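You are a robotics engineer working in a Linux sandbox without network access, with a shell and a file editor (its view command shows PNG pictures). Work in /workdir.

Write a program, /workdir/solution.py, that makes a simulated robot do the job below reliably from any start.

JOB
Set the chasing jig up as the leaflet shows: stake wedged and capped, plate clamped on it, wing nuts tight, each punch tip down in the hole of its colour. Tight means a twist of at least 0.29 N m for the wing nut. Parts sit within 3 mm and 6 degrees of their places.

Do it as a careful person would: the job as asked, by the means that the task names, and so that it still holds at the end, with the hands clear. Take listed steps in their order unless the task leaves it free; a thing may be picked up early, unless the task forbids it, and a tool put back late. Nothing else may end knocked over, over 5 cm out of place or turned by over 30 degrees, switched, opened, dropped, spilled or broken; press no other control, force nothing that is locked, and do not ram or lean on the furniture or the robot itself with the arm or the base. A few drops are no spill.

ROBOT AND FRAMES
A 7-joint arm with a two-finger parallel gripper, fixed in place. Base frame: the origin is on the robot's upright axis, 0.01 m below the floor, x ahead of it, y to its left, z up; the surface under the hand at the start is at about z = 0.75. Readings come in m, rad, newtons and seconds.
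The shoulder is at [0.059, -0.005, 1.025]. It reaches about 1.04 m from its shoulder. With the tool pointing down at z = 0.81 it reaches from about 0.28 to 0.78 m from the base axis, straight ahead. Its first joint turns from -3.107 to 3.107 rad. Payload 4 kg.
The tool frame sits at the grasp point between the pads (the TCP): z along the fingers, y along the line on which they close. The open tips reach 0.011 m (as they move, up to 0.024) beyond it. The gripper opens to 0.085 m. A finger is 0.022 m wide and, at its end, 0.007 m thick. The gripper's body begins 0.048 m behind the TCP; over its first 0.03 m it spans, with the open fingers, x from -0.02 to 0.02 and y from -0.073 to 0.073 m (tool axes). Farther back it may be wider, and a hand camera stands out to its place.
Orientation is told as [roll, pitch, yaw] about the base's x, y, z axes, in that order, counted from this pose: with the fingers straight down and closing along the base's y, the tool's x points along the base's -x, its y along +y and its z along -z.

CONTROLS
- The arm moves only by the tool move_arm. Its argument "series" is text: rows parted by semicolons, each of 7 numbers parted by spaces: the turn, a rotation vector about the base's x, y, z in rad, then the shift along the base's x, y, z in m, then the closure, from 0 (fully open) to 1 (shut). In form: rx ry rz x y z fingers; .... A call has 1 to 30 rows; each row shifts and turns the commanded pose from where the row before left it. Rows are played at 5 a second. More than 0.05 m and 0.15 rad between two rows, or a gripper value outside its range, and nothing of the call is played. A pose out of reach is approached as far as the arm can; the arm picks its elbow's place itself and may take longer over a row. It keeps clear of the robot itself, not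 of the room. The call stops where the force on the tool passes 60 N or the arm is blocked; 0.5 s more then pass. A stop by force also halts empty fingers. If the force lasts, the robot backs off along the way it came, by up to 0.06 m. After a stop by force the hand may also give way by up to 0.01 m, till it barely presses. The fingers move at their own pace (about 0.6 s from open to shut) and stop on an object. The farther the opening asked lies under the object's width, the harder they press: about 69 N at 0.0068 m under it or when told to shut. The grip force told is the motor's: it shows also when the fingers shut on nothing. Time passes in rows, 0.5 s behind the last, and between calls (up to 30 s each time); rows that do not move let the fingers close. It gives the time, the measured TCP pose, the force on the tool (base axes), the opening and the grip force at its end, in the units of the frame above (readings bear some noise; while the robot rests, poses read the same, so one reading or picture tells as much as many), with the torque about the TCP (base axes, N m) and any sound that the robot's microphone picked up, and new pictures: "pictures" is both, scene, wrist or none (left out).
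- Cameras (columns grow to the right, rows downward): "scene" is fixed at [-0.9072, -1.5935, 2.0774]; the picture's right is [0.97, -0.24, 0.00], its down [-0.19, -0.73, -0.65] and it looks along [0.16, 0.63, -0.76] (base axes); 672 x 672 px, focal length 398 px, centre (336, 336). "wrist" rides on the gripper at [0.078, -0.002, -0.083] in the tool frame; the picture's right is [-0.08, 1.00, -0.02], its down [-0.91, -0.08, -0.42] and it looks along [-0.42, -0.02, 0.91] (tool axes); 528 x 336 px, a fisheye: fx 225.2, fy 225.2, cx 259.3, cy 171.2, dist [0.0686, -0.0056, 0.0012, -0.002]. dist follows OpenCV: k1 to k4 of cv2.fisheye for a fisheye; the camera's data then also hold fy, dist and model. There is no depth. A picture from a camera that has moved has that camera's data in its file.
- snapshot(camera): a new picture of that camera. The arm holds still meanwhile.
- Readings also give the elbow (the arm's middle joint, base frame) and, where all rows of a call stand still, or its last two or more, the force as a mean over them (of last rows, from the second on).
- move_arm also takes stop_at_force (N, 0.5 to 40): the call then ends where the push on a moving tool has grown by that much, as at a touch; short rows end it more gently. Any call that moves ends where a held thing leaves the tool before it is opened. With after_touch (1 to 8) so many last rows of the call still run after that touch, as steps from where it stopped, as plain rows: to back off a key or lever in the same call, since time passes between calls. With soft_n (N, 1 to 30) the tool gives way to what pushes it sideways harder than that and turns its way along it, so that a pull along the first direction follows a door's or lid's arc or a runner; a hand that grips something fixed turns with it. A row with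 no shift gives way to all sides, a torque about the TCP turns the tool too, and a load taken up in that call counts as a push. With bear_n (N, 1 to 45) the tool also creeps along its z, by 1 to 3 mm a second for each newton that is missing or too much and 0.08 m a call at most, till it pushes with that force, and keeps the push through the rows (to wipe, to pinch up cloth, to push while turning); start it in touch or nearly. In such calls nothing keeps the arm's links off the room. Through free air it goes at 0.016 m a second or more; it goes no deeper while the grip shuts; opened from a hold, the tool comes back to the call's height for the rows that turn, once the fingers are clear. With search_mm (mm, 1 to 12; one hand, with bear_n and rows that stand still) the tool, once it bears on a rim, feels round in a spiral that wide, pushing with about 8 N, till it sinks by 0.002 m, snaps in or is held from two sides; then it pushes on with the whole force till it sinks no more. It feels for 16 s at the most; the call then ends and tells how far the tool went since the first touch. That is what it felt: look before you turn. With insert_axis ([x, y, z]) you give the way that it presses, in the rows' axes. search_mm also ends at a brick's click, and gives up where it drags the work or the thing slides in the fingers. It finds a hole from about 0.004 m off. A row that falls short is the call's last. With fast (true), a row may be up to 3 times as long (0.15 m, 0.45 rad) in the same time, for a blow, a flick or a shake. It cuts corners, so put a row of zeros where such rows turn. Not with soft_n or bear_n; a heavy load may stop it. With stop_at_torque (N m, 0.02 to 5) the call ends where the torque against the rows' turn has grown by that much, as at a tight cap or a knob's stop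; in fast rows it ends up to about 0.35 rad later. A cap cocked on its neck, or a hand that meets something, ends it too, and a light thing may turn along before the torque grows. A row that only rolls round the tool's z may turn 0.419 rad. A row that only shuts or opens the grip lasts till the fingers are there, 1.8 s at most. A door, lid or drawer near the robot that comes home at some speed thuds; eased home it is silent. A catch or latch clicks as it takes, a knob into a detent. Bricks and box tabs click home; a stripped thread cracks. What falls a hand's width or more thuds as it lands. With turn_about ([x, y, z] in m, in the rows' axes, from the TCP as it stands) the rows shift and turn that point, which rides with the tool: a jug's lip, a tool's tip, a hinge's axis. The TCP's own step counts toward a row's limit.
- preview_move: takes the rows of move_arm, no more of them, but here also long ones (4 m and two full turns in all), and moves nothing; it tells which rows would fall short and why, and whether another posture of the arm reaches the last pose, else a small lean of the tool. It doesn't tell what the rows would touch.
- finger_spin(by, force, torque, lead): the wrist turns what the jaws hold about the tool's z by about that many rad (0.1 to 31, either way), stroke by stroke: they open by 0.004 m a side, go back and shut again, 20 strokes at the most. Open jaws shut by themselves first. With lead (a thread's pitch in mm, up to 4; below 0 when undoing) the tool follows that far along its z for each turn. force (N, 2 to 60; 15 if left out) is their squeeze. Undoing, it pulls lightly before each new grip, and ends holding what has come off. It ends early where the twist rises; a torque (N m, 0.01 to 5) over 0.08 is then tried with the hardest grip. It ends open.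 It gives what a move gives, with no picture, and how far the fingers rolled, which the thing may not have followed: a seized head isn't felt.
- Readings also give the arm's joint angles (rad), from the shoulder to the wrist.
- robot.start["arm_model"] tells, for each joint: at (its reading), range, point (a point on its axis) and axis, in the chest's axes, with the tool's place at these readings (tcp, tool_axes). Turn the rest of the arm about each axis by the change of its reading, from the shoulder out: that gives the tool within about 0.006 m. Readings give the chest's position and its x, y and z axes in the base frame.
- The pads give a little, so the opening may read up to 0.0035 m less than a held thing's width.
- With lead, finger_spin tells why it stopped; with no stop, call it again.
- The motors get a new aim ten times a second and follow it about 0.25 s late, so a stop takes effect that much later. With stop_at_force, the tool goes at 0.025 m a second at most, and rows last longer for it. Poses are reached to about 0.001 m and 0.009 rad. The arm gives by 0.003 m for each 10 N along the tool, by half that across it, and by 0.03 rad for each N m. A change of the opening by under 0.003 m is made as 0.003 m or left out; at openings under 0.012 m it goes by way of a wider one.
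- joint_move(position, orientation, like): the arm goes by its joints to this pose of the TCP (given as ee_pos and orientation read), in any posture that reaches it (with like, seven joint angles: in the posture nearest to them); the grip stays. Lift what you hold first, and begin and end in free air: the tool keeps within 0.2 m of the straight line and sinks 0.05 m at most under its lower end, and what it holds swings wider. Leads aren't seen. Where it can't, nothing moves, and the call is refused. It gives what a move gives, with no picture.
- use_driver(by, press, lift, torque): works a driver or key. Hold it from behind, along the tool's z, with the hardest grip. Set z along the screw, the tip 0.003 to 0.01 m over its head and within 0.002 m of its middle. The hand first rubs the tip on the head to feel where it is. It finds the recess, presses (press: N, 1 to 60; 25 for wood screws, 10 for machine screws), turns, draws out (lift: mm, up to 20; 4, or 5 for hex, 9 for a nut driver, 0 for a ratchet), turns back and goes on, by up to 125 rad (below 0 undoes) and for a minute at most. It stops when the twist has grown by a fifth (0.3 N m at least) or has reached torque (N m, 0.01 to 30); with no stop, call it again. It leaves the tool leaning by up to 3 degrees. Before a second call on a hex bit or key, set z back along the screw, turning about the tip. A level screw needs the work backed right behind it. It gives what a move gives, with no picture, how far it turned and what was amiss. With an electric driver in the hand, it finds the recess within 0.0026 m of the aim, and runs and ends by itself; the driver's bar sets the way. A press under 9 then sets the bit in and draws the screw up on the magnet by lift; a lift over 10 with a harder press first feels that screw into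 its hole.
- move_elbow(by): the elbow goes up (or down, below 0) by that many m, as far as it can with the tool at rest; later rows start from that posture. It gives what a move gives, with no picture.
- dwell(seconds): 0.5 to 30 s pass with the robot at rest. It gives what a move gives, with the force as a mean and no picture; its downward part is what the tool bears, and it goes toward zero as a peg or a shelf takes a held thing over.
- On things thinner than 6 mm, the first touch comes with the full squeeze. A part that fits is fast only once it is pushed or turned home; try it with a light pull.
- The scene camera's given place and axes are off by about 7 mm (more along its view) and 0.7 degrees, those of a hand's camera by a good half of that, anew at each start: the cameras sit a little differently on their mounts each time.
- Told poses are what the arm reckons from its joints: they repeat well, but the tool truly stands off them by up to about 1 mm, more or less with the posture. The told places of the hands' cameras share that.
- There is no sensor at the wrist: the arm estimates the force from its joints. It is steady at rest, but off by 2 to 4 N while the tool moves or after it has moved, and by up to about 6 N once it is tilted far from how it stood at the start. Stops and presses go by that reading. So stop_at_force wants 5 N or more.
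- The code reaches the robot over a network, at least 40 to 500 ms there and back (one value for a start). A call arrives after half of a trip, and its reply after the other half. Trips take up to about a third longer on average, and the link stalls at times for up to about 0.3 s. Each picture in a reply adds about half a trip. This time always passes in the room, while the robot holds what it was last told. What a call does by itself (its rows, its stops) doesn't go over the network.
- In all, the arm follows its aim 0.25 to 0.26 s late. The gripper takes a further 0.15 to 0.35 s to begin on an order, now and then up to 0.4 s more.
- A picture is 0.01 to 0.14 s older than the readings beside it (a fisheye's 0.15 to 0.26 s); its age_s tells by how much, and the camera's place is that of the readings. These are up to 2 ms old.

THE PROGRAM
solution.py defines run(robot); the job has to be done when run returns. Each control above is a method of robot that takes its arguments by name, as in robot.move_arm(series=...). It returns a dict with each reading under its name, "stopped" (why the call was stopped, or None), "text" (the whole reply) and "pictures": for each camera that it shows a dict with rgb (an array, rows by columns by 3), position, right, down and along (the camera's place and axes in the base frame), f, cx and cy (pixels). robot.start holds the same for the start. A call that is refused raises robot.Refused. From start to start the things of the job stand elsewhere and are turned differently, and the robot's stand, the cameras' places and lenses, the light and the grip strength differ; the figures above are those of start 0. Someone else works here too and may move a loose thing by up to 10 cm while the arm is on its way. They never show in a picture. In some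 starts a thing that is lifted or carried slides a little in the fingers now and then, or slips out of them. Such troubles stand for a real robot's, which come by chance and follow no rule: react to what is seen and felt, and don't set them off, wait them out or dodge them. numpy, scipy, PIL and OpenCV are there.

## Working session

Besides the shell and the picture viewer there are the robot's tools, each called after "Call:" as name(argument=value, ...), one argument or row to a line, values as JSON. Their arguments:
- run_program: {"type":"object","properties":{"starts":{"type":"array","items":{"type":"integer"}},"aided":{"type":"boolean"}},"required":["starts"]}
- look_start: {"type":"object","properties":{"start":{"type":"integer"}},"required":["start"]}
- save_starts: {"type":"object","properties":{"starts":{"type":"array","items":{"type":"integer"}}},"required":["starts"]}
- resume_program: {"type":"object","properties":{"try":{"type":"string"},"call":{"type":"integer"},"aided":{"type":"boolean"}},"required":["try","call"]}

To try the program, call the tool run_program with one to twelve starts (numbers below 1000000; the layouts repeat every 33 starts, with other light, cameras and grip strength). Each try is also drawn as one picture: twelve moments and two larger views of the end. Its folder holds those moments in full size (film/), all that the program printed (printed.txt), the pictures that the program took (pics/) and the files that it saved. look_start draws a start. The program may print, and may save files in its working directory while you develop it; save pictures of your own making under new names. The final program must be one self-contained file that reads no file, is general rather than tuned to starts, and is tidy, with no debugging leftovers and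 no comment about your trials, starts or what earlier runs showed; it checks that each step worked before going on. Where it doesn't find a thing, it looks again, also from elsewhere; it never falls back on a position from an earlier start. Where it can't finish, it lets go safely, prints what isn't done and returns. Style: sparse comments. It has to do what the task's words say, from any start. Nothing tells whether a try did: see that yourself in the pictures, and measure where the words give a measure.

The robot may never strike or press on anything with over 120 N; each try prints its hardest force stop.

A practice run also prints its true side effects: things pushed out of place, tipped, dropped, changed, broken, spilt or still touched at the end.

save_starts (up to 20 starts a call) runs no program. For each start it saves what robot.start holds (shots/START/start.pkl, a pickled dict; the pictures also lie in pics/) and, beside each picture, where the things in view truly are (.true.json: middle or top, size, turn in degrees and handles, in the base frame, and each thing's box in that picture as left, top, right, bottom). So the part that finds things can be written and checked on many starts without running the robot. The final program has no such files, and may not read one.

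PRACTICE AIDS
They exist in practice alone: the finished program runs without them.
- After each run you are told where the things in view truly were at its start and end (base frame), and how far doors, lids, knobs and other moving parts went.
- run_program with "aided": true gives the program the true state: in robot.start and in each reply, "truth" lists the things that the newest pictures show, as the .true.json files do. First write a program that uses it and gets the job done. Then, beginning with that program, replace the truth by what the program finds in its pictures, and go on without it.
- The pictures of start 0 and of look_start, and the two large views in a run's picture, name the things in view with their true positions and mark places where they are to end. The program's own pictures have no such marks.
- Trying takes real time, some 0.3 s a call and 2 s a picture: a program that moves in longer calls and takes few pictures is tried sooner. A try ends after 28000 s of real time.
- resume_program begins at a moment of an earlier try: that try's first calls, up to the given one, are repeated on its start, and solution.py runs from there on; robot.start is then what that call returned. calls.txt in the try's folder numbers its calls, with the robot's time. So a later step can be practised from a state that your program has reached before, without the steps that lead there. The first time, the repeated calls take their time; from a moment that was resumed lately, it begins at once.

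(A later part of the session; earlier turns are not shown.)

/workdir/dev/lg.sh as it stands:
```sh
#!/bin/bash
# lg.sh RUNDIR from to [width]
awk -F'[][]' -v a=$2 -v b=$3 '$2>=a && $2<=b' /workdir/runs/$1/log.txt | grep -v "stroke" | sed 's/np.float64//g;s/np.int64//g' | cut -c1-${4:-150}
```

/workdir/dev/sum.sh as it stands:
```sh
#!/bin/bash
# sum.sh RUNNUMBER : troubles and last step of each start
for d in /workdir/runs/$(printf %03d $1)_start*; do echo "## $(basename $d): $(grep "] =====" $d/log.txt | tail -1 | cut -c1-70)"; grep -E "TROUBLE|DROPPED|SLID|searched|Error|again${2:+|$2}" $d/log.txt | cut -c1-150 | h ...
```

Call:
run_program(
  starts=[3011,3012,3013,3014,3015,3016,3017,3018,3019,3020,3021],
  aided=false,
)

```text
start 3011: the program ran to its end; ended at 701 s after 243 calls; force stops 0; side effects: none; picture: runs/061_start3011/film.png
truly, at the start (base frame, m): round steel stake middle [0.283, 0.226, 0.772], turned -94.0 degrees; pale wedge middle [0.509, 0.592, 0.744], turned -3.0 degrees; leather cap middle [0.583, 0.648, 0.743], turned 75.0 degrees; fish scale plate middle [0.344, 0.503, 0.743], turned 35.0 degrees; clamp dog middle [0.556, -0.327, 0.738], turned -169.0 degrees; clamp dog middle [0.666, -0.019, 0.738], turned -145.0 degrees; clamp dog middle [0.331, -0.012, 0.738], turned 78.0 degrees; red banded punch middle [0.476, -0.172, 0.789], turned 156.0 degrees; yellow banded punch middle [0.479, -0.127, 0.789], turned -130.0 degrees; green banded punch middle [0.483, -0.083, 0.789], turned 173.0 degrees; blue banded punch middle [0.472, -0.216, 0.789], turned -48.0 degrees; wing nut middle [0.575, -0.133, 0.741], turned 96.0 degrees; wing nut middle [0.454, -0.3, 0.741], turned 170.0 degrees; wing nut middle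 [0.589, -0.189, 0.741], turned -21.0 degrees; punch stand middle [0.478, -0.149, 0.76], turned -95.0 degrees
truly, at the end (base frame, m): round steel stake middle [0.303, 0.21, 0.772], turned 75.0 degrees; pale wedge middle [0.509, 0.592, 0.744], turned -3.0 degrees; leather cap middle [0.583, 0.648, 0.743], turned 75.0 degrees; fish scale plate middle [0.344, 0.503, 0.743], turned 35.0 degrees; clamp dog middle [0.556, -0.327, 0.738], turned -169.0 degrees; clamp dog middle [0.666, -0.019, 0.738], turned -145.0 degrees; clamp dog middle [0.331, -0.012, 0.738], turned 78.0 degrees; red banded punch middle [0.476, -0.172, 0.789], turned 156.0 degrees; yellow banded punch middle [0.479, -0.127, 0.789], turned -130.0 degrees; green banded punch middle [0.483, -0.083, 0.789], turned 173.0 degrees; blue banded punch middle [0.472, -0.216, 0.789], turned -48.0 degrees; wing nut middle [0.575, -0.133, 0.741], turned 96.0 degrees; wing nut middle [0.454, -0.3, 0.741], turned 170.0 degrees; wing nut middle [0.589, -0.189, 0.741], turned -21.0 degrees; stake keeper middle [0.578, 0.436, 0.754], turned -72.0 degrees
Stopped because the stake was not gripped. Not done: set the stake, feed the wedge, drive the wedge, cap the stake, lay the plate, centre the plate, set dog 1, set dog 2, set dog 3, start wing nut 1, tighten wing nut 1, start wing nut 2, tighten wing nut 2, start wing nut 3, tighten wing nut 3, rack punch 1, rack punch 2, rack punch 3, rack punch 4, check the clamped plate.

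start 3012: the program ran to its end; ended at 1525 s after 761 calls; force stops 0; side effects: none; picture: runs/061_start3012/film.png
truly, at the start (base frame, m): round steel stake middle [0.62, 0.314, 0.772], turned 112.0 degrees; pale wedge middle [0.511, 0.427, 0.743], turned -56.0 degrees; leather cap middle [0.296, 0.514, 0.741], turned 21.0 degrees; fish scale plate middle [0.349, 0.26, 0.741], turned -21.0 degrees; clamp dog middle [0.429, -0.216, 0.737], turned -124.0 degrees; clamp dog middle [0.365, -0.352, 0.737], turned 18.0 degrees; clamp dog middle [0.369, -0.47, 0.737], turned 122.0 degrees; red banded punch middle [0.596, -0.361, 0.789], turned -151.0 degrees; yellow banded punch middle [0.565, -0.275, 0.789], turned -173.0 degrees; green banded punch middle [0.581, -0.318, 0.789], turned 56.0 degrees; blue banded punch middle [0.55, -0.231, 0.789], turned -48.0 degrees; wing nut middle [0.457, -0.342, 0.74], turned 29.0 degrees; wing nut middle [0.309, -0.325, 0.74], turned 7.0 degrees
truly, at the end (base frame, m): pale wedge middle [0.413, 0.021, 0.79], turned -86.0 degrees; fish scale plate middle [0.433, 0.023, 0.863], turned -47.0 degrees; clamp dog middle [0.533, 0.029, 0.878], turned 4.0 degrees; clamp dog middle [0.376, 0.106, 0.878], turned 124.0 degrees; clamp dog middle [0.388, -0.069, 0.878], turned -116.0 degrees; red banded punch middle [0.391, -0.152, 0.808], turned -126.0 degrees; yellow banded punch middle [0.438, -0.148, 0.808], turned -146.0 degrees; green banded punch middle [0.486, -0.145, 0.808], turned 70.0 degrees; blue banded punch middle [0.534, -0.142, 0.808], turned -32.0 degrees; wing nut middle [0.388, -0.07, 0.894], turned 154.0 degrees; wing nut middle [0.376, 0.107, 0.894], turned -172.0 degrees; wing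 nut middle [0.535, 0.029, 0.894], turned -12.0 degrees; stake keeper middle [0.564, 0.234, 0.753], turned -43.0 degrees; punch stand middle [0.573, -0.296, 0.759], turned -70.0 degrees
Wing nut tightened with 1.02 N m.
Wing nut tightened with 0.56 N m.
Wing nut tightened with 0.73 N m.
The chasing jig is set up.

start 3013: the program ran to its end; ended at 1338 s after 738 calls; force stops 0; side effects: none; picture: runs/061_start3013/film.png
truly, at the start (base frame, m): round steel stake middle [0.271, 0.698, 0.787], turned -107.0 degrees; pale wedge middle [-0.105, 0.763, 0.76], turned -56.0 degrees; leather cap middle [0.052, 0.798, 0.759], turned 67.0 degrees; fish scale plate middle [0.012, 0.581, 0.759], turned 127.0 degrees; clamp dog middle [0.547, 0.433, 0.755], turned 65.0 degrees; clamp dog middle [0.418, 0.211, 0.755], turned -133.0 degrees; clamp dog middle [0.5, 0.095, 0.755], turned 57.0 degrees; red banded punch middle [0.468, 0.371, 0.803], turned -23.0 degrees; yellow banded punch middle [0.504, 0.348, 0.803], turned -2.0 degrees; green banded punch middle [0.54, 0.326, 0.803], turned -133.0 degrees; blue banded punch middle [0.577, 0.303, 0.803], turned 179.0 degrees; wing nut middle [0.322, 0.297, 0.758], turned 38.0 degrees; wing nut middle [0.237, 0.297, 0.758], turned 27.0 degrees
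truly, at the end (base frame, m): pale wedge middle [0.23, 0.48, 0.804], turned -46.0 degrees; fish scale plate middle [0.243, 0.493, 0.872], turned -145.0 degrees; clamp dog middle [0.311, 0.558, 0.886], turned 44.0 degrees; clamp dog middle [0.152, 0.52, 0.886], turned 163.0 degrees; clamp dog middle [0.264, 0.402, 0.886], turned -77.0 degrees; red banded punch middle [0.316, 0.343, 0.821], turned -7.0 degrees; yellow banded punch middle [0.347, 0.373, 0.821], turned 44.0 degrees; green banded punch middle [0.38, 0.405, 0.821], turned -88.0 degrees; blue banded punch middle [0.412, 0.436, 0.821], turned -166.0 degrees; wing nut middle [0.312, 0.559, 0.901], turned -176.0 degrees; wing nut middle [0.265, 0.4, 0.901], turned -171.0 degrees; wing nut middle [0.151, 0.52, 0.901], turned -145.0 degrees; stake keeper middle [0.137, 0.681, 0.789], turned 3.0 degrees; punch stand middle [0.522, 0.337, 0.775], turned -32.0 degrees
Wing nut tightened with 0.70 N m.
Wing nut tightened with 0.70 N m.
Wing nut tightened with 1.09 N m.
The chasing jig is set up.

start 3014: the program ran to its end; ended at 1723 s after 843 calls; force stops 0; side effects: none; picture: runs/061_start3014/film.png
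truly, at the start (base frame, m): round steel stake middle [0.424, 0.573, 0.784], turned 105.0 degrees; pale wedge middle [0.28, 0.529, 0.756], turned -61.0 degrees; leather cap middle [0.174, 0.572, 0.754], turned 23.0 degrees; fish scale plate middle [0.281, 0.399, 0.755], turned -49.0 degrees; clamp dog middle [0.469, -0.127, 0.75], turned 68.0 degrees; clamp dog middle [0.374, -0.088, 0.75], turned 9.0 degrees; clamp dog middle [0.328, -0.271, 0.75], turned -63.0 degrees; red banded punch middle [0.598, -0.149, 0.801], turned -173.0 degrees; yellow banded punch middle [0.608, -0.193, 0.801], turned -83.0 degrees; green banded punch middle [0.619, -0.236, 0.801], turned -144.0 degrees; blue banded punch middle [0.587, -0.105, 0.801], turned -74.0 degrees; wing nut middle [0.271, -0.044, 0.753], turned 97.0 degrees; wing nut middle [0.531, -0.039, 0.753], turned 156.0 degrees; wing nut middle [0.442, -0.273, 0.753], turned -112.0 degrees; punch stand middle [0.603, -0.171, 0.772], turned -76.0 degrees
truly, at the end (base frame, m): pale wedge middle [0.382, 0.158, 0.802], turned -77.0 degrees; fish scale plate middle [0.401, 0.163, 0.874], turned -87.0 degrees; clamp dog middle [0.334, 0.236, 0.889], turned 133.0 degrees; clamp dog middle [0.498, 0.185, 0.889], turned 13.0 degrees; clamp dog middle [0.372, 0.067, 0.889], turned -107.0 degrees; red banded punch middle [0.386, -0.012, 0.82], turned -165.0 degrees; yellow banded punch middle [0.433, -0.002, 0.82], turned -38.0 degrees; green banded punch middle [0.478, 0.008, 0.82], turned -109.0 degrees; blue banded punch middle [0.524, 0.019, 0.82], turned -44.0 degrees; wing nut middle [0.333, 0.236, 0.905], turned -73.0 degrees; wing nut middle [0.499, 0.185, 0.905], turned -102.0 degrees; wing nut middle [0.371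, 0.067, 0.905], turned 64.0 degrees; stake keeper middle [0.484, 0.409, 0.766], turned -28.0 degrees; leaflet middle [0.74, 0.349, 0.888], turned -77.0 degrees
Wing nut tightened with 0.65 N m.
Wing nut tightened with 0.94 N m.
Wing nut tightened with 1.16 N m.
The chasing jig is set up.

start 3015: the program ran to its end; ended at 1505 s after 813 calls; force stops 0; side effects: none; picture: runs/061_start3015/film.png
truly, at the start (base frame, m): round steel stake middle [0.438, 0.387, 0.771], turned -153.0 degrees; pale wedge middle [0.303, 0.708, 0.744], turned -20.0 degrees; leather cap middle [0.257, 0.609, 0.743], turned -67.0 degrees; fish scale plate middle [0.325, 0.496, 0.743], turned 10.0 degrees; clamp dog middle [0.37, -0.267, 0.739], turned 12.0 degrees; red banded punch middle [0.536, -0.046, 0.787], turned -143.0 degrees; yellow banded punch middle [0.548, -0.005, 0.787], turned -16.0 degrees; green banded punch middle [0.525, -0.086, 0.787], turned 34.0 degrees; blue banded punch middle [0.513, -0.127, 0.787], turned 136.0 degrees; wing nut middle [0.313, 0.028, 0.742], turned -43.0 degrees; wing nut middle [0.265, 0.092, 0.742], turned 34.0 degrees; wing nut middle [0.342, -0.079, 0.742], turned -165.0 degrees; stake keeper middle [0.505, 0.445, 0.754], turned -76.0 degrees
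truly, at the end (base frame, m): pale wedge middle [0.38, 0.213, 0.788], turned -79.0 degrees; fish scale plate middle [0.398, 0.216, 0.855], turned -32.0 degrees; clamp dog middle [0.489, 0.233, 0.869], turned 12.0 degrees; clamp dog middle [0.367, 0.129, 0.869], turned -109.0 degrees; clamp dog middle [0.338, 0.287, 0.869], turned 130.0 degrees; red banded punch middle [0.378, 0.053, 0.804], turned -131.0 degrees; yellow banded punch middle [0.421, 0.062, 0.804], turned -7.0 degrees; green banded punch middle [0.464, 0.069, 0.804], turned 54.0 degrees; blue banded punch middle [0.508, 0.078, 0.804], turned 156.0 degrees; wing nut middle [0.336, 0.288, 0.884], turned 148.0 degrees; wing nut middle [0.49, 0.234, 0.884], turned 137.0 degrees; wing nut middle [0.366, 0.128, 0.884], turned -42.0 degrees; stake keeper middle [0.505, 0.445, 0.754], turned -76.0 degrees; punch stand middle [0.531, -0.066, 0.759], turned -106.0 degrees; leaflet middle [0.722, 0.372, 0.872], turned -83.0 degrees
Wing nut tightened with 0.63 N m.
Wing nut tightened with 0.77 N m.
Wing nut tightened with 0.72 N m.
The chasing jig is set up.

start 3016: the program ran to its end; ended at 2029 s after 907 calls; force stops 0; side effects: none; picture: runs/061_start3016/film.png
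truly, at the start (base frame, m): round steel stake middle [0.686, 0.021, 0.777], turned 32.0 degrees; pale wedge middle [0.395, 0.183, 0.747], turned 106.0 degrees; leather cap middle [0.42, 0.388, 0.746], turned -169.0 degrees; fish scale plate middle [0.607, 0.407, 0.746], turned 173.0 degrees; clamp dog middle [0.427, -0.54, 0.741], turned 108.0 degrees; clamp dog middle [0.431, -0.23, 0.741], turned -100.0 degrees; clamp dog middle [0.572, -0.464, 0.741], turned -19.0 degrees; red banded punch middle [0.637, -0.373, 0.795], turned 17.0 degrees; yellow banded punch middle [0.601, -0.236, 0.795], turned -92.0 degrees; green banded punch middle [0.613, -0.282, 0.795], turned 59.0 degrees; blue banded punch middle [0.625, -0.327, 0.795], turned 113.0 degrees; wing nut middle [0.358, -0.18, 0.745], turned -23.0 degrees
truly, at the end (base frame, m): pale wedge middle [0.493, 0.007, 0.795], turned -88.0 degrees; fish scale plate middle [0.512, 0.006, 0.87], turned 104.0 degrees; clamp dog middle [0.464, -0.084, 0.886], turned -118.0 degrees; clamp dog middle [0.615, 0.011, 0.886], turned 0.0 degrees; clamp dog middle [0.459, 0.096, 0.886], turned 121.0 degrees; red banded punch middle [0.637, -0.373, 0.795], turned 17.0 degrees; yellow banded punch middle [0.601, -0.236, 0.795], turned -92.0 degrees; green banded punch middle [0.613, -0.282, 0.795], turned 59.0 degrees; blue banded punch middle [0.625, -0.327, 0.795], turned 113.0 degrees; wing nut middle [0.458, 0.097, 0.902], turned -25.0 degrees; wing nut middle [0.618, 0.01, 0.902], turned 151.0 degrees; stake keeper middle [0.581, 0.201, 0.757], turned -89.0 degrees; leaflet middle [0.86, 0.033, 0.878], turned -91.0 degrees
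Wing nut tightened with 0.98 N m.
Wing nut tightened with 0.88 N m.
Stopped because the wing nut is not where it was. Not done: start wing nut 3, tighten wing nut 3, rack punch 1, rack punch 2, rack punch 3, rack punch 4, check the clamped plate.

start 3017: the program ran to its end; ended at 1465 s after 793 calls; force stops 0; side effects: none; picture: runs/061_start3017/film.png
truly, at the start (base frame, m): round steel stake middle [0.613, 0.199, 0.772], turned -104.0 degrees; pale wedge middle [0.62, 0.361, 0.743], turned -63.0 degrees; leather cap middle [0.61, -0.104, 0.742], turned 100.0 degrees; fish scale plate middle [0.4, 0.18, 0.742], turned -24.0 degrees; clamp dog middle [0.186, -0.512, 0.738], turned 11.0 degrees; clamp dog middle [0.512, -0.438, 0.738], turned -5.0 degrees; clamp dog middle [0.382, -0.574, 0.738], turned 148.0 degrees; red banded punch middle [0.358, -0.461, 0.789], turned 111.0 degrees; yellow banded punch middle [0.365, -0.416, 0.789], turned -10.0 degrees; green banded punch middle [0.372, -0.372, 0.789], turned -92.0 degrees; blue banded punch middle [0.379, -0.327, 0.789], turned 54.0 degrees; wing nut middle [0.256, -0.31, 0.741], turned 152.0 degrees; wing nut middle [0.309, -0.537, 0.741], turned -35.0 degrees; wing nut middle [0.264, -0.579, 0.741], turned 83.0 degrees; stake keeper middle [0.542, 0.093, 0.773], turned -121.0 degrees
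truly, at the end (base frame, m): pale wedge middle [0.415, -0.085, 0.789], turned -100.0 degrees; fish scale plate middle [0.434, -0.089, 0.861], turned -63.0 degrees; clamp dog middle [0.401, 0.005, 0.876], turned 110.0 degrees; clamp dog middle [0.531, -0.105, 0.876], turned -11.0 degrees; clamp dog middle [0.37, -0.164, 0.876], turned -130.0 degrees; red banded punch middle [0.352, -0.242, 0.807], turned 124.0 degrees; yellow banded punch middle [0.399, -0.251, 0.807], turned 34.0 degrees; green banded punch middle [0.444, -0.26, 0.807], turned -43.0 degrees; blue banded punch middle [0.491, -0.269, 0.807], turned 67.0 degrees; wing nut middle [0.532, -0.106, 0.892], turned -114.0 degrees; wing nut middle [0.4, 0.006, 0.892], turned 66.0 degrees; wing nut middle [0.369, -0.165, 0.892], turned -134.0 degrees; stake keeper middle [0.542, 0.093, 0.773], turned -121.0 degrees; leaflet middle [0.795, -0.113, 0.873], turned -99.0 degrees; punch stand middle [0.369, -0.394, 0.759], turned -99.0 degrees
Wing nut tightened with 0.70 N m.
Wing nut tightened with 0.58 N m.
Wing nut tightened with 0.84 N m.
The chasing jig is set up.

start 3018: the program ran to its end; ended at 1450 s after 743 calls; force stops 0; side effects: none; picture: runs/061_start3018/film.png
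truly, at the start (base frame, m): round steel stake middle [0.446, 0.617, 0.778], turned 43.0 degrees; pale wedge middle [0.194, 0.688, 0.751], turned 57.0 degrees; leather cap middle [0.531, 0.463, 0.75], turned 155.0 degrees; fish scale plate middle [0.22, 0.455, 0.75], turned 114.0 degrees; clamp dog middle [0.299, 0.198, 0.746], turned 177.0 degrees; clamp dog middle [0.44, -0.053, 0.746], turned -59.0 degrees; clamp dog middle [0.523, 0.113, 0.746], turned -61.0 degrees; red banded punch middle [0.617, 0.162, 0.793], turned 6.0 degrees; yellow banded punch middle [0.685, 0.115, 0.793], turned -173.0 degrees; green banded punch middle [0.719, 0.092, 0.793], turned -19.0 degrees; blue banded punch middle [0.651, 0.138, 0.793], turned -33.0 degrees; wing nut middle [0.578, -0.173, 0.749], turned 76.0 degrees; wing nut middle [0.748, -0.006, 0.749], turned 53.0 degrees; wing nut middle [0.629, -0.011, 0.749], turned 144.0 degrees
truly, at the end (base frame, m): fish scale plate middle [0.404, 0.32, 0.859], turned 100.0 degrees; clamp dog middle [0.479, 0.369, 0.873], turned 33.0 degrees; clamp dog middle [0.409, 0.229, 0.873], turned -88.0 degrees; clamp dog middle [0.324, 0.362, 0.873], turned 153.0 degrees; red banded punch middle [0.445, 0.165, 0.81], turned 9.0 degrees; yellow banded punch middle [0.481, 0.188, 0.81], turned -136.0 degrees; green banded punch middle [0.518, 0.212, 0.81], turned 4.0 degrees; blue banded punch middle [0.554, 0.234, 0.81], turned -28.0 degrees; wing nut middle [0.408, 0.228, 0.888], turned 113.0 degrees; wing nut middle [0.322, 0.362, 0.888], turned -52.0 degrees; wing nut middle [0.481, 0.37, 0.888], turned -66.0 degrees; stake keeper middle [0.356, 0.59, 0.76], turned -92.0 degrees; punch stand middle [0.668, 0.127, 0.766], turned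 -34.0 degrees
Wing nut tightened with 0.68 N m.
Wing nut tightened with 0.89 N m.
Wing nut tightened with 0.67 N m.
The chasing jig is set up.

start 3019: the program ran to its end; ended at 1592 s after 824 calls; force stops 0; side effects: none; picture: runs/061_start3019/film.png
truly, at the start (base frame, m): round steel stake middle [0.062, 0.733, 0.788], turned -62.0 degrees; pale wedge middle [0.399, 0.723, 0.758], turned -140.0 degrees; leather cap middle [0.276, 0.728, 0.757], turned 174.0 degrees; fish scale plate middle [0.164, 0.541, 0.757], turned -51.0 degrees; clamp dog middle [0.456, 0.107, 0.753], turned 80.0 degrees; clamp dog middle [0.302, 0.184, 0.753], turned 102.0 degrees; clamp dog middle [0.267, 0.276, 0.753], turned 133.0 degrees; red banded punch middle [0.622, -0.022, 0.806], turned 4.0 degrees; yellow banded punch middle [0.564, 0.106, 0.806], turned -122.0 degrees; green banded punch middle [0.584, 0.063, 0.806], turned -118.0 degrees; blue banded punch middle [0.603, 0.02, 0.806], turned 31.0 degrees; wing nut middle [0.754, 0.035, 0.756], turned -136.0 degrees
truly, at the end (base frame, m): pale wedge middle [0.384, 0.356, 0.807], turned -57.0 degrees; fish scale plate middle [0.4, 0.367, 0.88], turned -93.0 degrees; clamp dog middle [0.405, 0.264, 0.896], turned -87.0 degrees; clamp dog middle [0.311, 0.414, 0.896], turned 153.0 degrees; clamp dog middle [0.488, 0.422, 0.896], turned 32.0 degrees; red banded punch middle [0.448, 0.191, 0.825], turned 24.0 degrees; yellow banded punch middle [0.489, 0.217, 0.825], turned -84.0 degrees; green banded punch middle [0.53, 0.243, 0.825], turned -75.0 degrees; blue banded punch middle [0.571, 0.27, 0.825], turned 51.0 degrees; wing nut middle [0.406, 0.263, 0.912], turned -109.0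 degrees; wing nut middle [0.309, 0.415, 0.912], turned 98.0 degrees; wing nut middle [0.489, 0.423, 0.912], turned 70.0 degrees; stake keeper middle [0.354, 0.615, 0.769], turned -36.0 degrees
Wing nut tightened with 0.74 N m.
Wing nut tightened with 0.99 N m.
Wing nut tightened with 0.80 N m.
The chasing jig is set up.

start 3020: the program ran to its end; ended at 1785 s after 905 calls; force stops 0; side effects: none; picture: runs/061_start3020/film.png
truly, at the start (base frame, m): round steel stake middle [0.151, 0.777, 0.78], turned -31.0 degrees; pale wedge middle [-0.046, 0.715, 0.75], turned -95.0 degrees; leather cap middle [0.041, 0.798, 0.749], turned -140.0 degrees; fish scale plate middle [0.096, 0.569, 0.749], turned -16.0 degrees; clamp dog middle [0.739, 0.196, 0.745], turned 3.0 degrees; clamp dog middle [0.167, 0.396, 0.745], turned -21.0 degrees; clamp dog middle [0.429, 0.239, 0.745], turned -101.0 degrees; red banded punch middle [0.513, 0.332, 0.797], turned 168.0 degrees; yellow banded punch middle [0.638, 0.275, 0.797], turned 126.0 degrees; green banded punch middle [0.555, 0.313, 0.797], turned -59.0 degrees; blue banded punch middle [0.596, 0.294, 0.797], turned -61.0 degrees; wing nut middle [0.62, 0.452, 0.748], turned -161.0 degrees; wing nut middle [0.496, 0.213, 0.748], turned 143.0 degrees; wing nut middle [0.375, 0.253, 0.748], turned -151.0 degrees; punch stand middle [0.576, 0.304, 0.766], turned -25.0 degrees
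truly, at the end (base frame, m): pale wedge middle [0.3, 0.451, 0.798], turned -37.0 degrees; fish scale plate middle [0.313, 0.467, 0.87], turned -39.0 degrees; clamp dog middle [0.351, 0.373, 0.885], turned -67.0 degrees; clamp dog middle [0.372, 0.547, 0.885], turned 53.0 degrees; clamp dog middle [0.212, 0.479, 0.885], turned 173.0 degrees; red banded punch middle [0.414, 0.32, 0.815], turned 171.0 degrees; yellow banded punch middle [0.443, 0.359, 0.815], turned 157.0 degrees; green banded punch middle [0.472, 0.397, 0.815], turned -42.0 degrees; blue banded punch middle [0.5, 0.436, 0.815], turned -44.0 degrees; wing nut middle [0.373, 0.548, 0.902], turned -26.0 degrees; wing nut middle [0.21, 0.479, 0.902], turned 172.0 degrees; wing nut middle [0.351, 0.372, 0.902], turned 155.0 degrees; stake keeper middle [0.212, 0.674, 0.76], turned -37.0 degrees; leaflet middle [0.535, 0.751, 0.876], turned -39.0 degrees; punch stand middle [0.576, 0.304, 0.766], turned -25.0 degrees
Wing nut tightened with 0.86 N m.
Wing nut tightened with 0.76 N m.
Wing nut tightened with 0.94 N m.
The chasing jig is set up.

start 3021: the program ran to its end; ended at 1531 s after 721 calls; force stops 0; side effects: none; picture: runs/061_start3021/film.png
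truly, at the start (base frame, m): round steel stake middle [0.754, 0.067, 0.784], turned -111.0 degrees; pale wedge middle [0.801, 0.401, 0.754], turned -26.0 degrees; leather cap middle [0.549, 0.467, 0.752], turned 82.0 degrees; fish scale plate middle [0.533, 0.267, 0.753], turned -129.0 degrees; clamp dog middle [0.468, -0.227, 0.748], turned 111.0 degrees; clamp dog middle [0.621, -0.477, 0.748], turned -41.0 degrees; clamp dog middle [0.561, -0.495, 0.748], turned 41.0 degrees; red banded punch middle [0.685, -0.312, 0.802], turned 91.0 degrees; yellow banded punch middle [0.617, -0.378, 0.802], turned 13.0 degrees; green banded punch middle [0.718, -0.279, 0.802], turned -72.0 degrees; blue banded punch middle [0.651, -0.345, 0.802], turned -114.0 degrees; wing nut middle [0.378, -0.44, 0.751], turned -38.0 degrees; wing nut middle [0.408, -0.038, 0.751], turned 10.0 degrees; wing nut middle [0.513, -0.419, 0.751], turned -165.0 degrees
truly, at the end (base frame, m): 
Wing nut tightened with 0.87 N m.
Wing nut tightened with 0.89 N m.
Wing nut tightened with 0.97 N m.
The chasing jig is set up.
```

```bash
cd /workdir && dev/sum.sh 61 "" 9 | grep -v "^\[.*DROPPED.*xxx" | cut -c1-110; dev/lg.sh 061_start3011 30 130 140
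```

```text
## 061_start3011: [243] ===== end t 701.2
[38] TROUBLE the stake is not where it was
[86] TROUBLE the stake was not gripped
[89] TROUBLE the stake is not where it was
[114] TROUBLE the stake is not where it was
[135] TROUBLE the stake was not gripped
[152] TROUBLE the stake was not gripped
[190] TROUBLE the stake was not gripped
[207] TROUBLE the stake was not gripped
[223] TROUBLE the stake was not gripped
## 061_start3012: [761] ===== end t 1524.9
[95]    SLID 
## 061_start3013: [738] ===== end t 1337.6
## 061_start3014: [843] ===== end t 1722.2
[135] TROUBLE the way was not free
[136] DROPPED plate at [0.2753 0.4038 0.1781] from [0.2802 0.399 ]
[136] TROUBLE the plate is not where it was
[355] searched -1.2 [ 0.1 -1.9 -1.2] [-0.9  0.2  3. ]
[441] TROUBLE the wing nut is not tight
[653] searched -0.9 [ 0.  -1.3 -0.9] [0.1 0.9 1.9]
## 061_start3015: [813] ===== end t 1505.1
[62]    SLID 
[151] TROUBLE the plate did not come down on the cap
[166] TROUBLE the plate is not where it was
[629] searched -1.4 [ 0.4 -0.2 -1.4] [ 0.1 -0.5  1.8]
## 061_start3016: [907] ===== end t 2029.4
[66] searched 0.2 [0.6 0.1 0.2] [-1.6  1.7 -0.6]
[115] TROUBLE the cap is not where it was
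[205]    SLID 
[239] searched 0.2 [1.5 3.2 0.2] [ 0.  -0.1 11. ]
[286] TROUBLE the wing nut was not gripped
[322] TROUBLE the wing nut slipped
[323] DROPPED wing nut at [ 0.4533 -0.3305  0.0224] from [ 0.46   -0.3216]
[323] TROUBLE the wing nut is not where it was
[499] searched -1.6 [ 1.6  3.2 -1.6] [ 0.9  1.7 -0.3]
## 061_start3017: [793] ===== end t 1464.7
[272] searched -0.7 [ 0.3  0.4 -0.7] [-0.3  0.5  4.9]
[459] searched -2.4 [-0.6 -0.9 -2.4] [-0.2 -0.1  2. ]
## 061_start3018: [743] ===== end t 1449.6
[552] searched -0.2 [ 0.4  0.5 -0.2] [-1.1 -1.1  5.5]
## 061_start3019: [824] ===== end t 1592.2
[436] TROUBLE the way was not free
[437] DROPPED wing nut at [0.1867 0.5452 0.2022] from [0.3451 0.1368]
[437] TROUBLE the wing nut is not where it was
[707] TROUBLE no punch was found
[726] TROUBLE no punch was found
## 061_start3020: [905] ===== end t 1784.5
[446] TROUBLE the wing nut is not where it was
[487] TROUBLE the wing nut was not gripped
[656] TROUBLE no wing nut was found
## 061_start3021: [721] ===== end t 1531.1
[63]    SLID 
[428] searched -4.5 [-0.9  1.  -4.5] [-0.5 -0.7  1.5]
[32] stock [('keeper', (1.29)), ('plate', (1.28)), ('punch stand', (1.13)), ('punch', (3)), ('punch', (0)), ('punch', (1)), ('punch', (2)), 
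[32] ===== 2 set the stake t 82.0 cpu 51
[36] sighted stake 0.04 0.74 rest 180/0 0 
[38] TROUBLE the stake is not where it was
[44] sighted stake 0.16 0.63 rest 180/0 0 
[50] sighted stake 0.16 0.66 rest 180/0 0 
[52] sighted stake 0.16 0.7 rest 180/0 0 
[68] stock [('plate', (1.3)), ('keeper', (1.3)), ('punch stand', (1.09)), ('punch', (3)), ('punch', (0)), ('punch', (1)), ('punch', (2)), ('
[72] sighted stake 0.04 0.7 rest 180/0 0 
[79]   slant rest 180/0 
[79] plan stake inf
[79]   detour crosswise 2.35
[84] hover stake 0.86 [ 1.1 -0.1  0. ] 
[86] TROUBLE the stake was not gripped
[89] TROUBLE the stake is not where it was
[92] sighted stake 0.16 0.91 rest 180/0 0 
[94] sighted stake 0.04 0.7 rest 180/0 0 
[111] stock [('keeper', (1.27)), ('plate', (1.27)), ('punch stand', (1.09)), ('punch', (3)), ('punch', (0)), ('punch', (1)), ('punch', (2)),
[114] TROUBLE the stake is not where it was
[116] sighted stake 0.16 0.76 rest 180/0 0 
[118] sighted stake 0.04 0.72 rest 180/0 0 
[120] sighted stake 0.04 0.71 rest 180/0 0 
[129]   slant rest 180/0 
[129] plan stake inf
[129]   detour crosswise 2.92
```

```bash
cd /workdir && ls runs | tail -5 && cat dev/lg.sh dev/tr.sh dev/show.py dev/res.sh dev/final.sh dev/exp.sh && wc -l src/*.py
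```

```text
061_start3017
061_start3018
061_start3019
061_start3020
061_start3021
#!/bin/bash
# lg.sh RUNDIR from to [width]
awk -F'[][]' -v a=$2 -v b=$3 '$2>=a && $2<=b' /workdir/runs/$1/log.txt | grep -v "stroke" | sed 's/np.float64//g;s/np.int64//g' | cut -c1-${4:-150}
#!/bin/bash
# tr.sh START sed-range
sed -n "$2" $(/workdir/dev/d.sh $1)/trace.txt | sed -E 's/orientation=[^]]*\] //; s/mean force=[^]]*\] //; s/the force on the tool changed.*got//; s/([0-9]\.[0-9]{4})[0-9]+/\1/g; s/finger_gap/gap/; s/ft_force/F/; s/joint angles/q/; s/grip_force/g/' | cut -c1-${3:-300}
# usage: show.py RUN cols zoom [view numbers...]
exec(open('/workdir/dev/util.py').read())
r=rundir(sys.argv[1]); fs=[f'{r}/v{int(n):04d}.pkl' for n in sys.argv[4:]] or sorted(glob.glob(r+'/v*.pkl'))
V=[loadview(f) for f in fs]; sheet([overlay(v,[],float(sys.argv[3])) for v in V],int(sys.argv[2]),labels=[v.n for v in V])
#!/bin/bash
# res.sh RUNDIR STEP [extra files] : builds solution.py that resumes from the saved state
cd /workdir; f=$(ls runs/$1/state_$2_*.bin | head -1); echo "STATE='$(cat $f)'" > /tmp/state.py; shift; shift
dev/exp.sh /tmp/state.py "$@"; echo $f
#!/bin/bash
# builds the clean solution.py
cd /workdir; cat src/[a-y]_*.py | grep -v '#D$' > solution.py; python3 -m py_compile solution.py; wc -l solution.py
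#!/bin/bash
# builds solution.py = library + dev hooks + experiment file(s)
cd /workdir; cat src/[a-y]_*.py dev/hooks.py "$@" > solution.py; python3 -m py_compile solution.py
  196 src/a_geom.py
  148 src/b_parts.py
  216 src/c_pictures.py
  112 src/d_see.py
  211 src/e_arm.py
  169 src/f_bench.py
  180 src/g_plan.py
  196 src/h_look.py
  267 src/i_handle.py
  269 src/j_job.py
 1964 total
```

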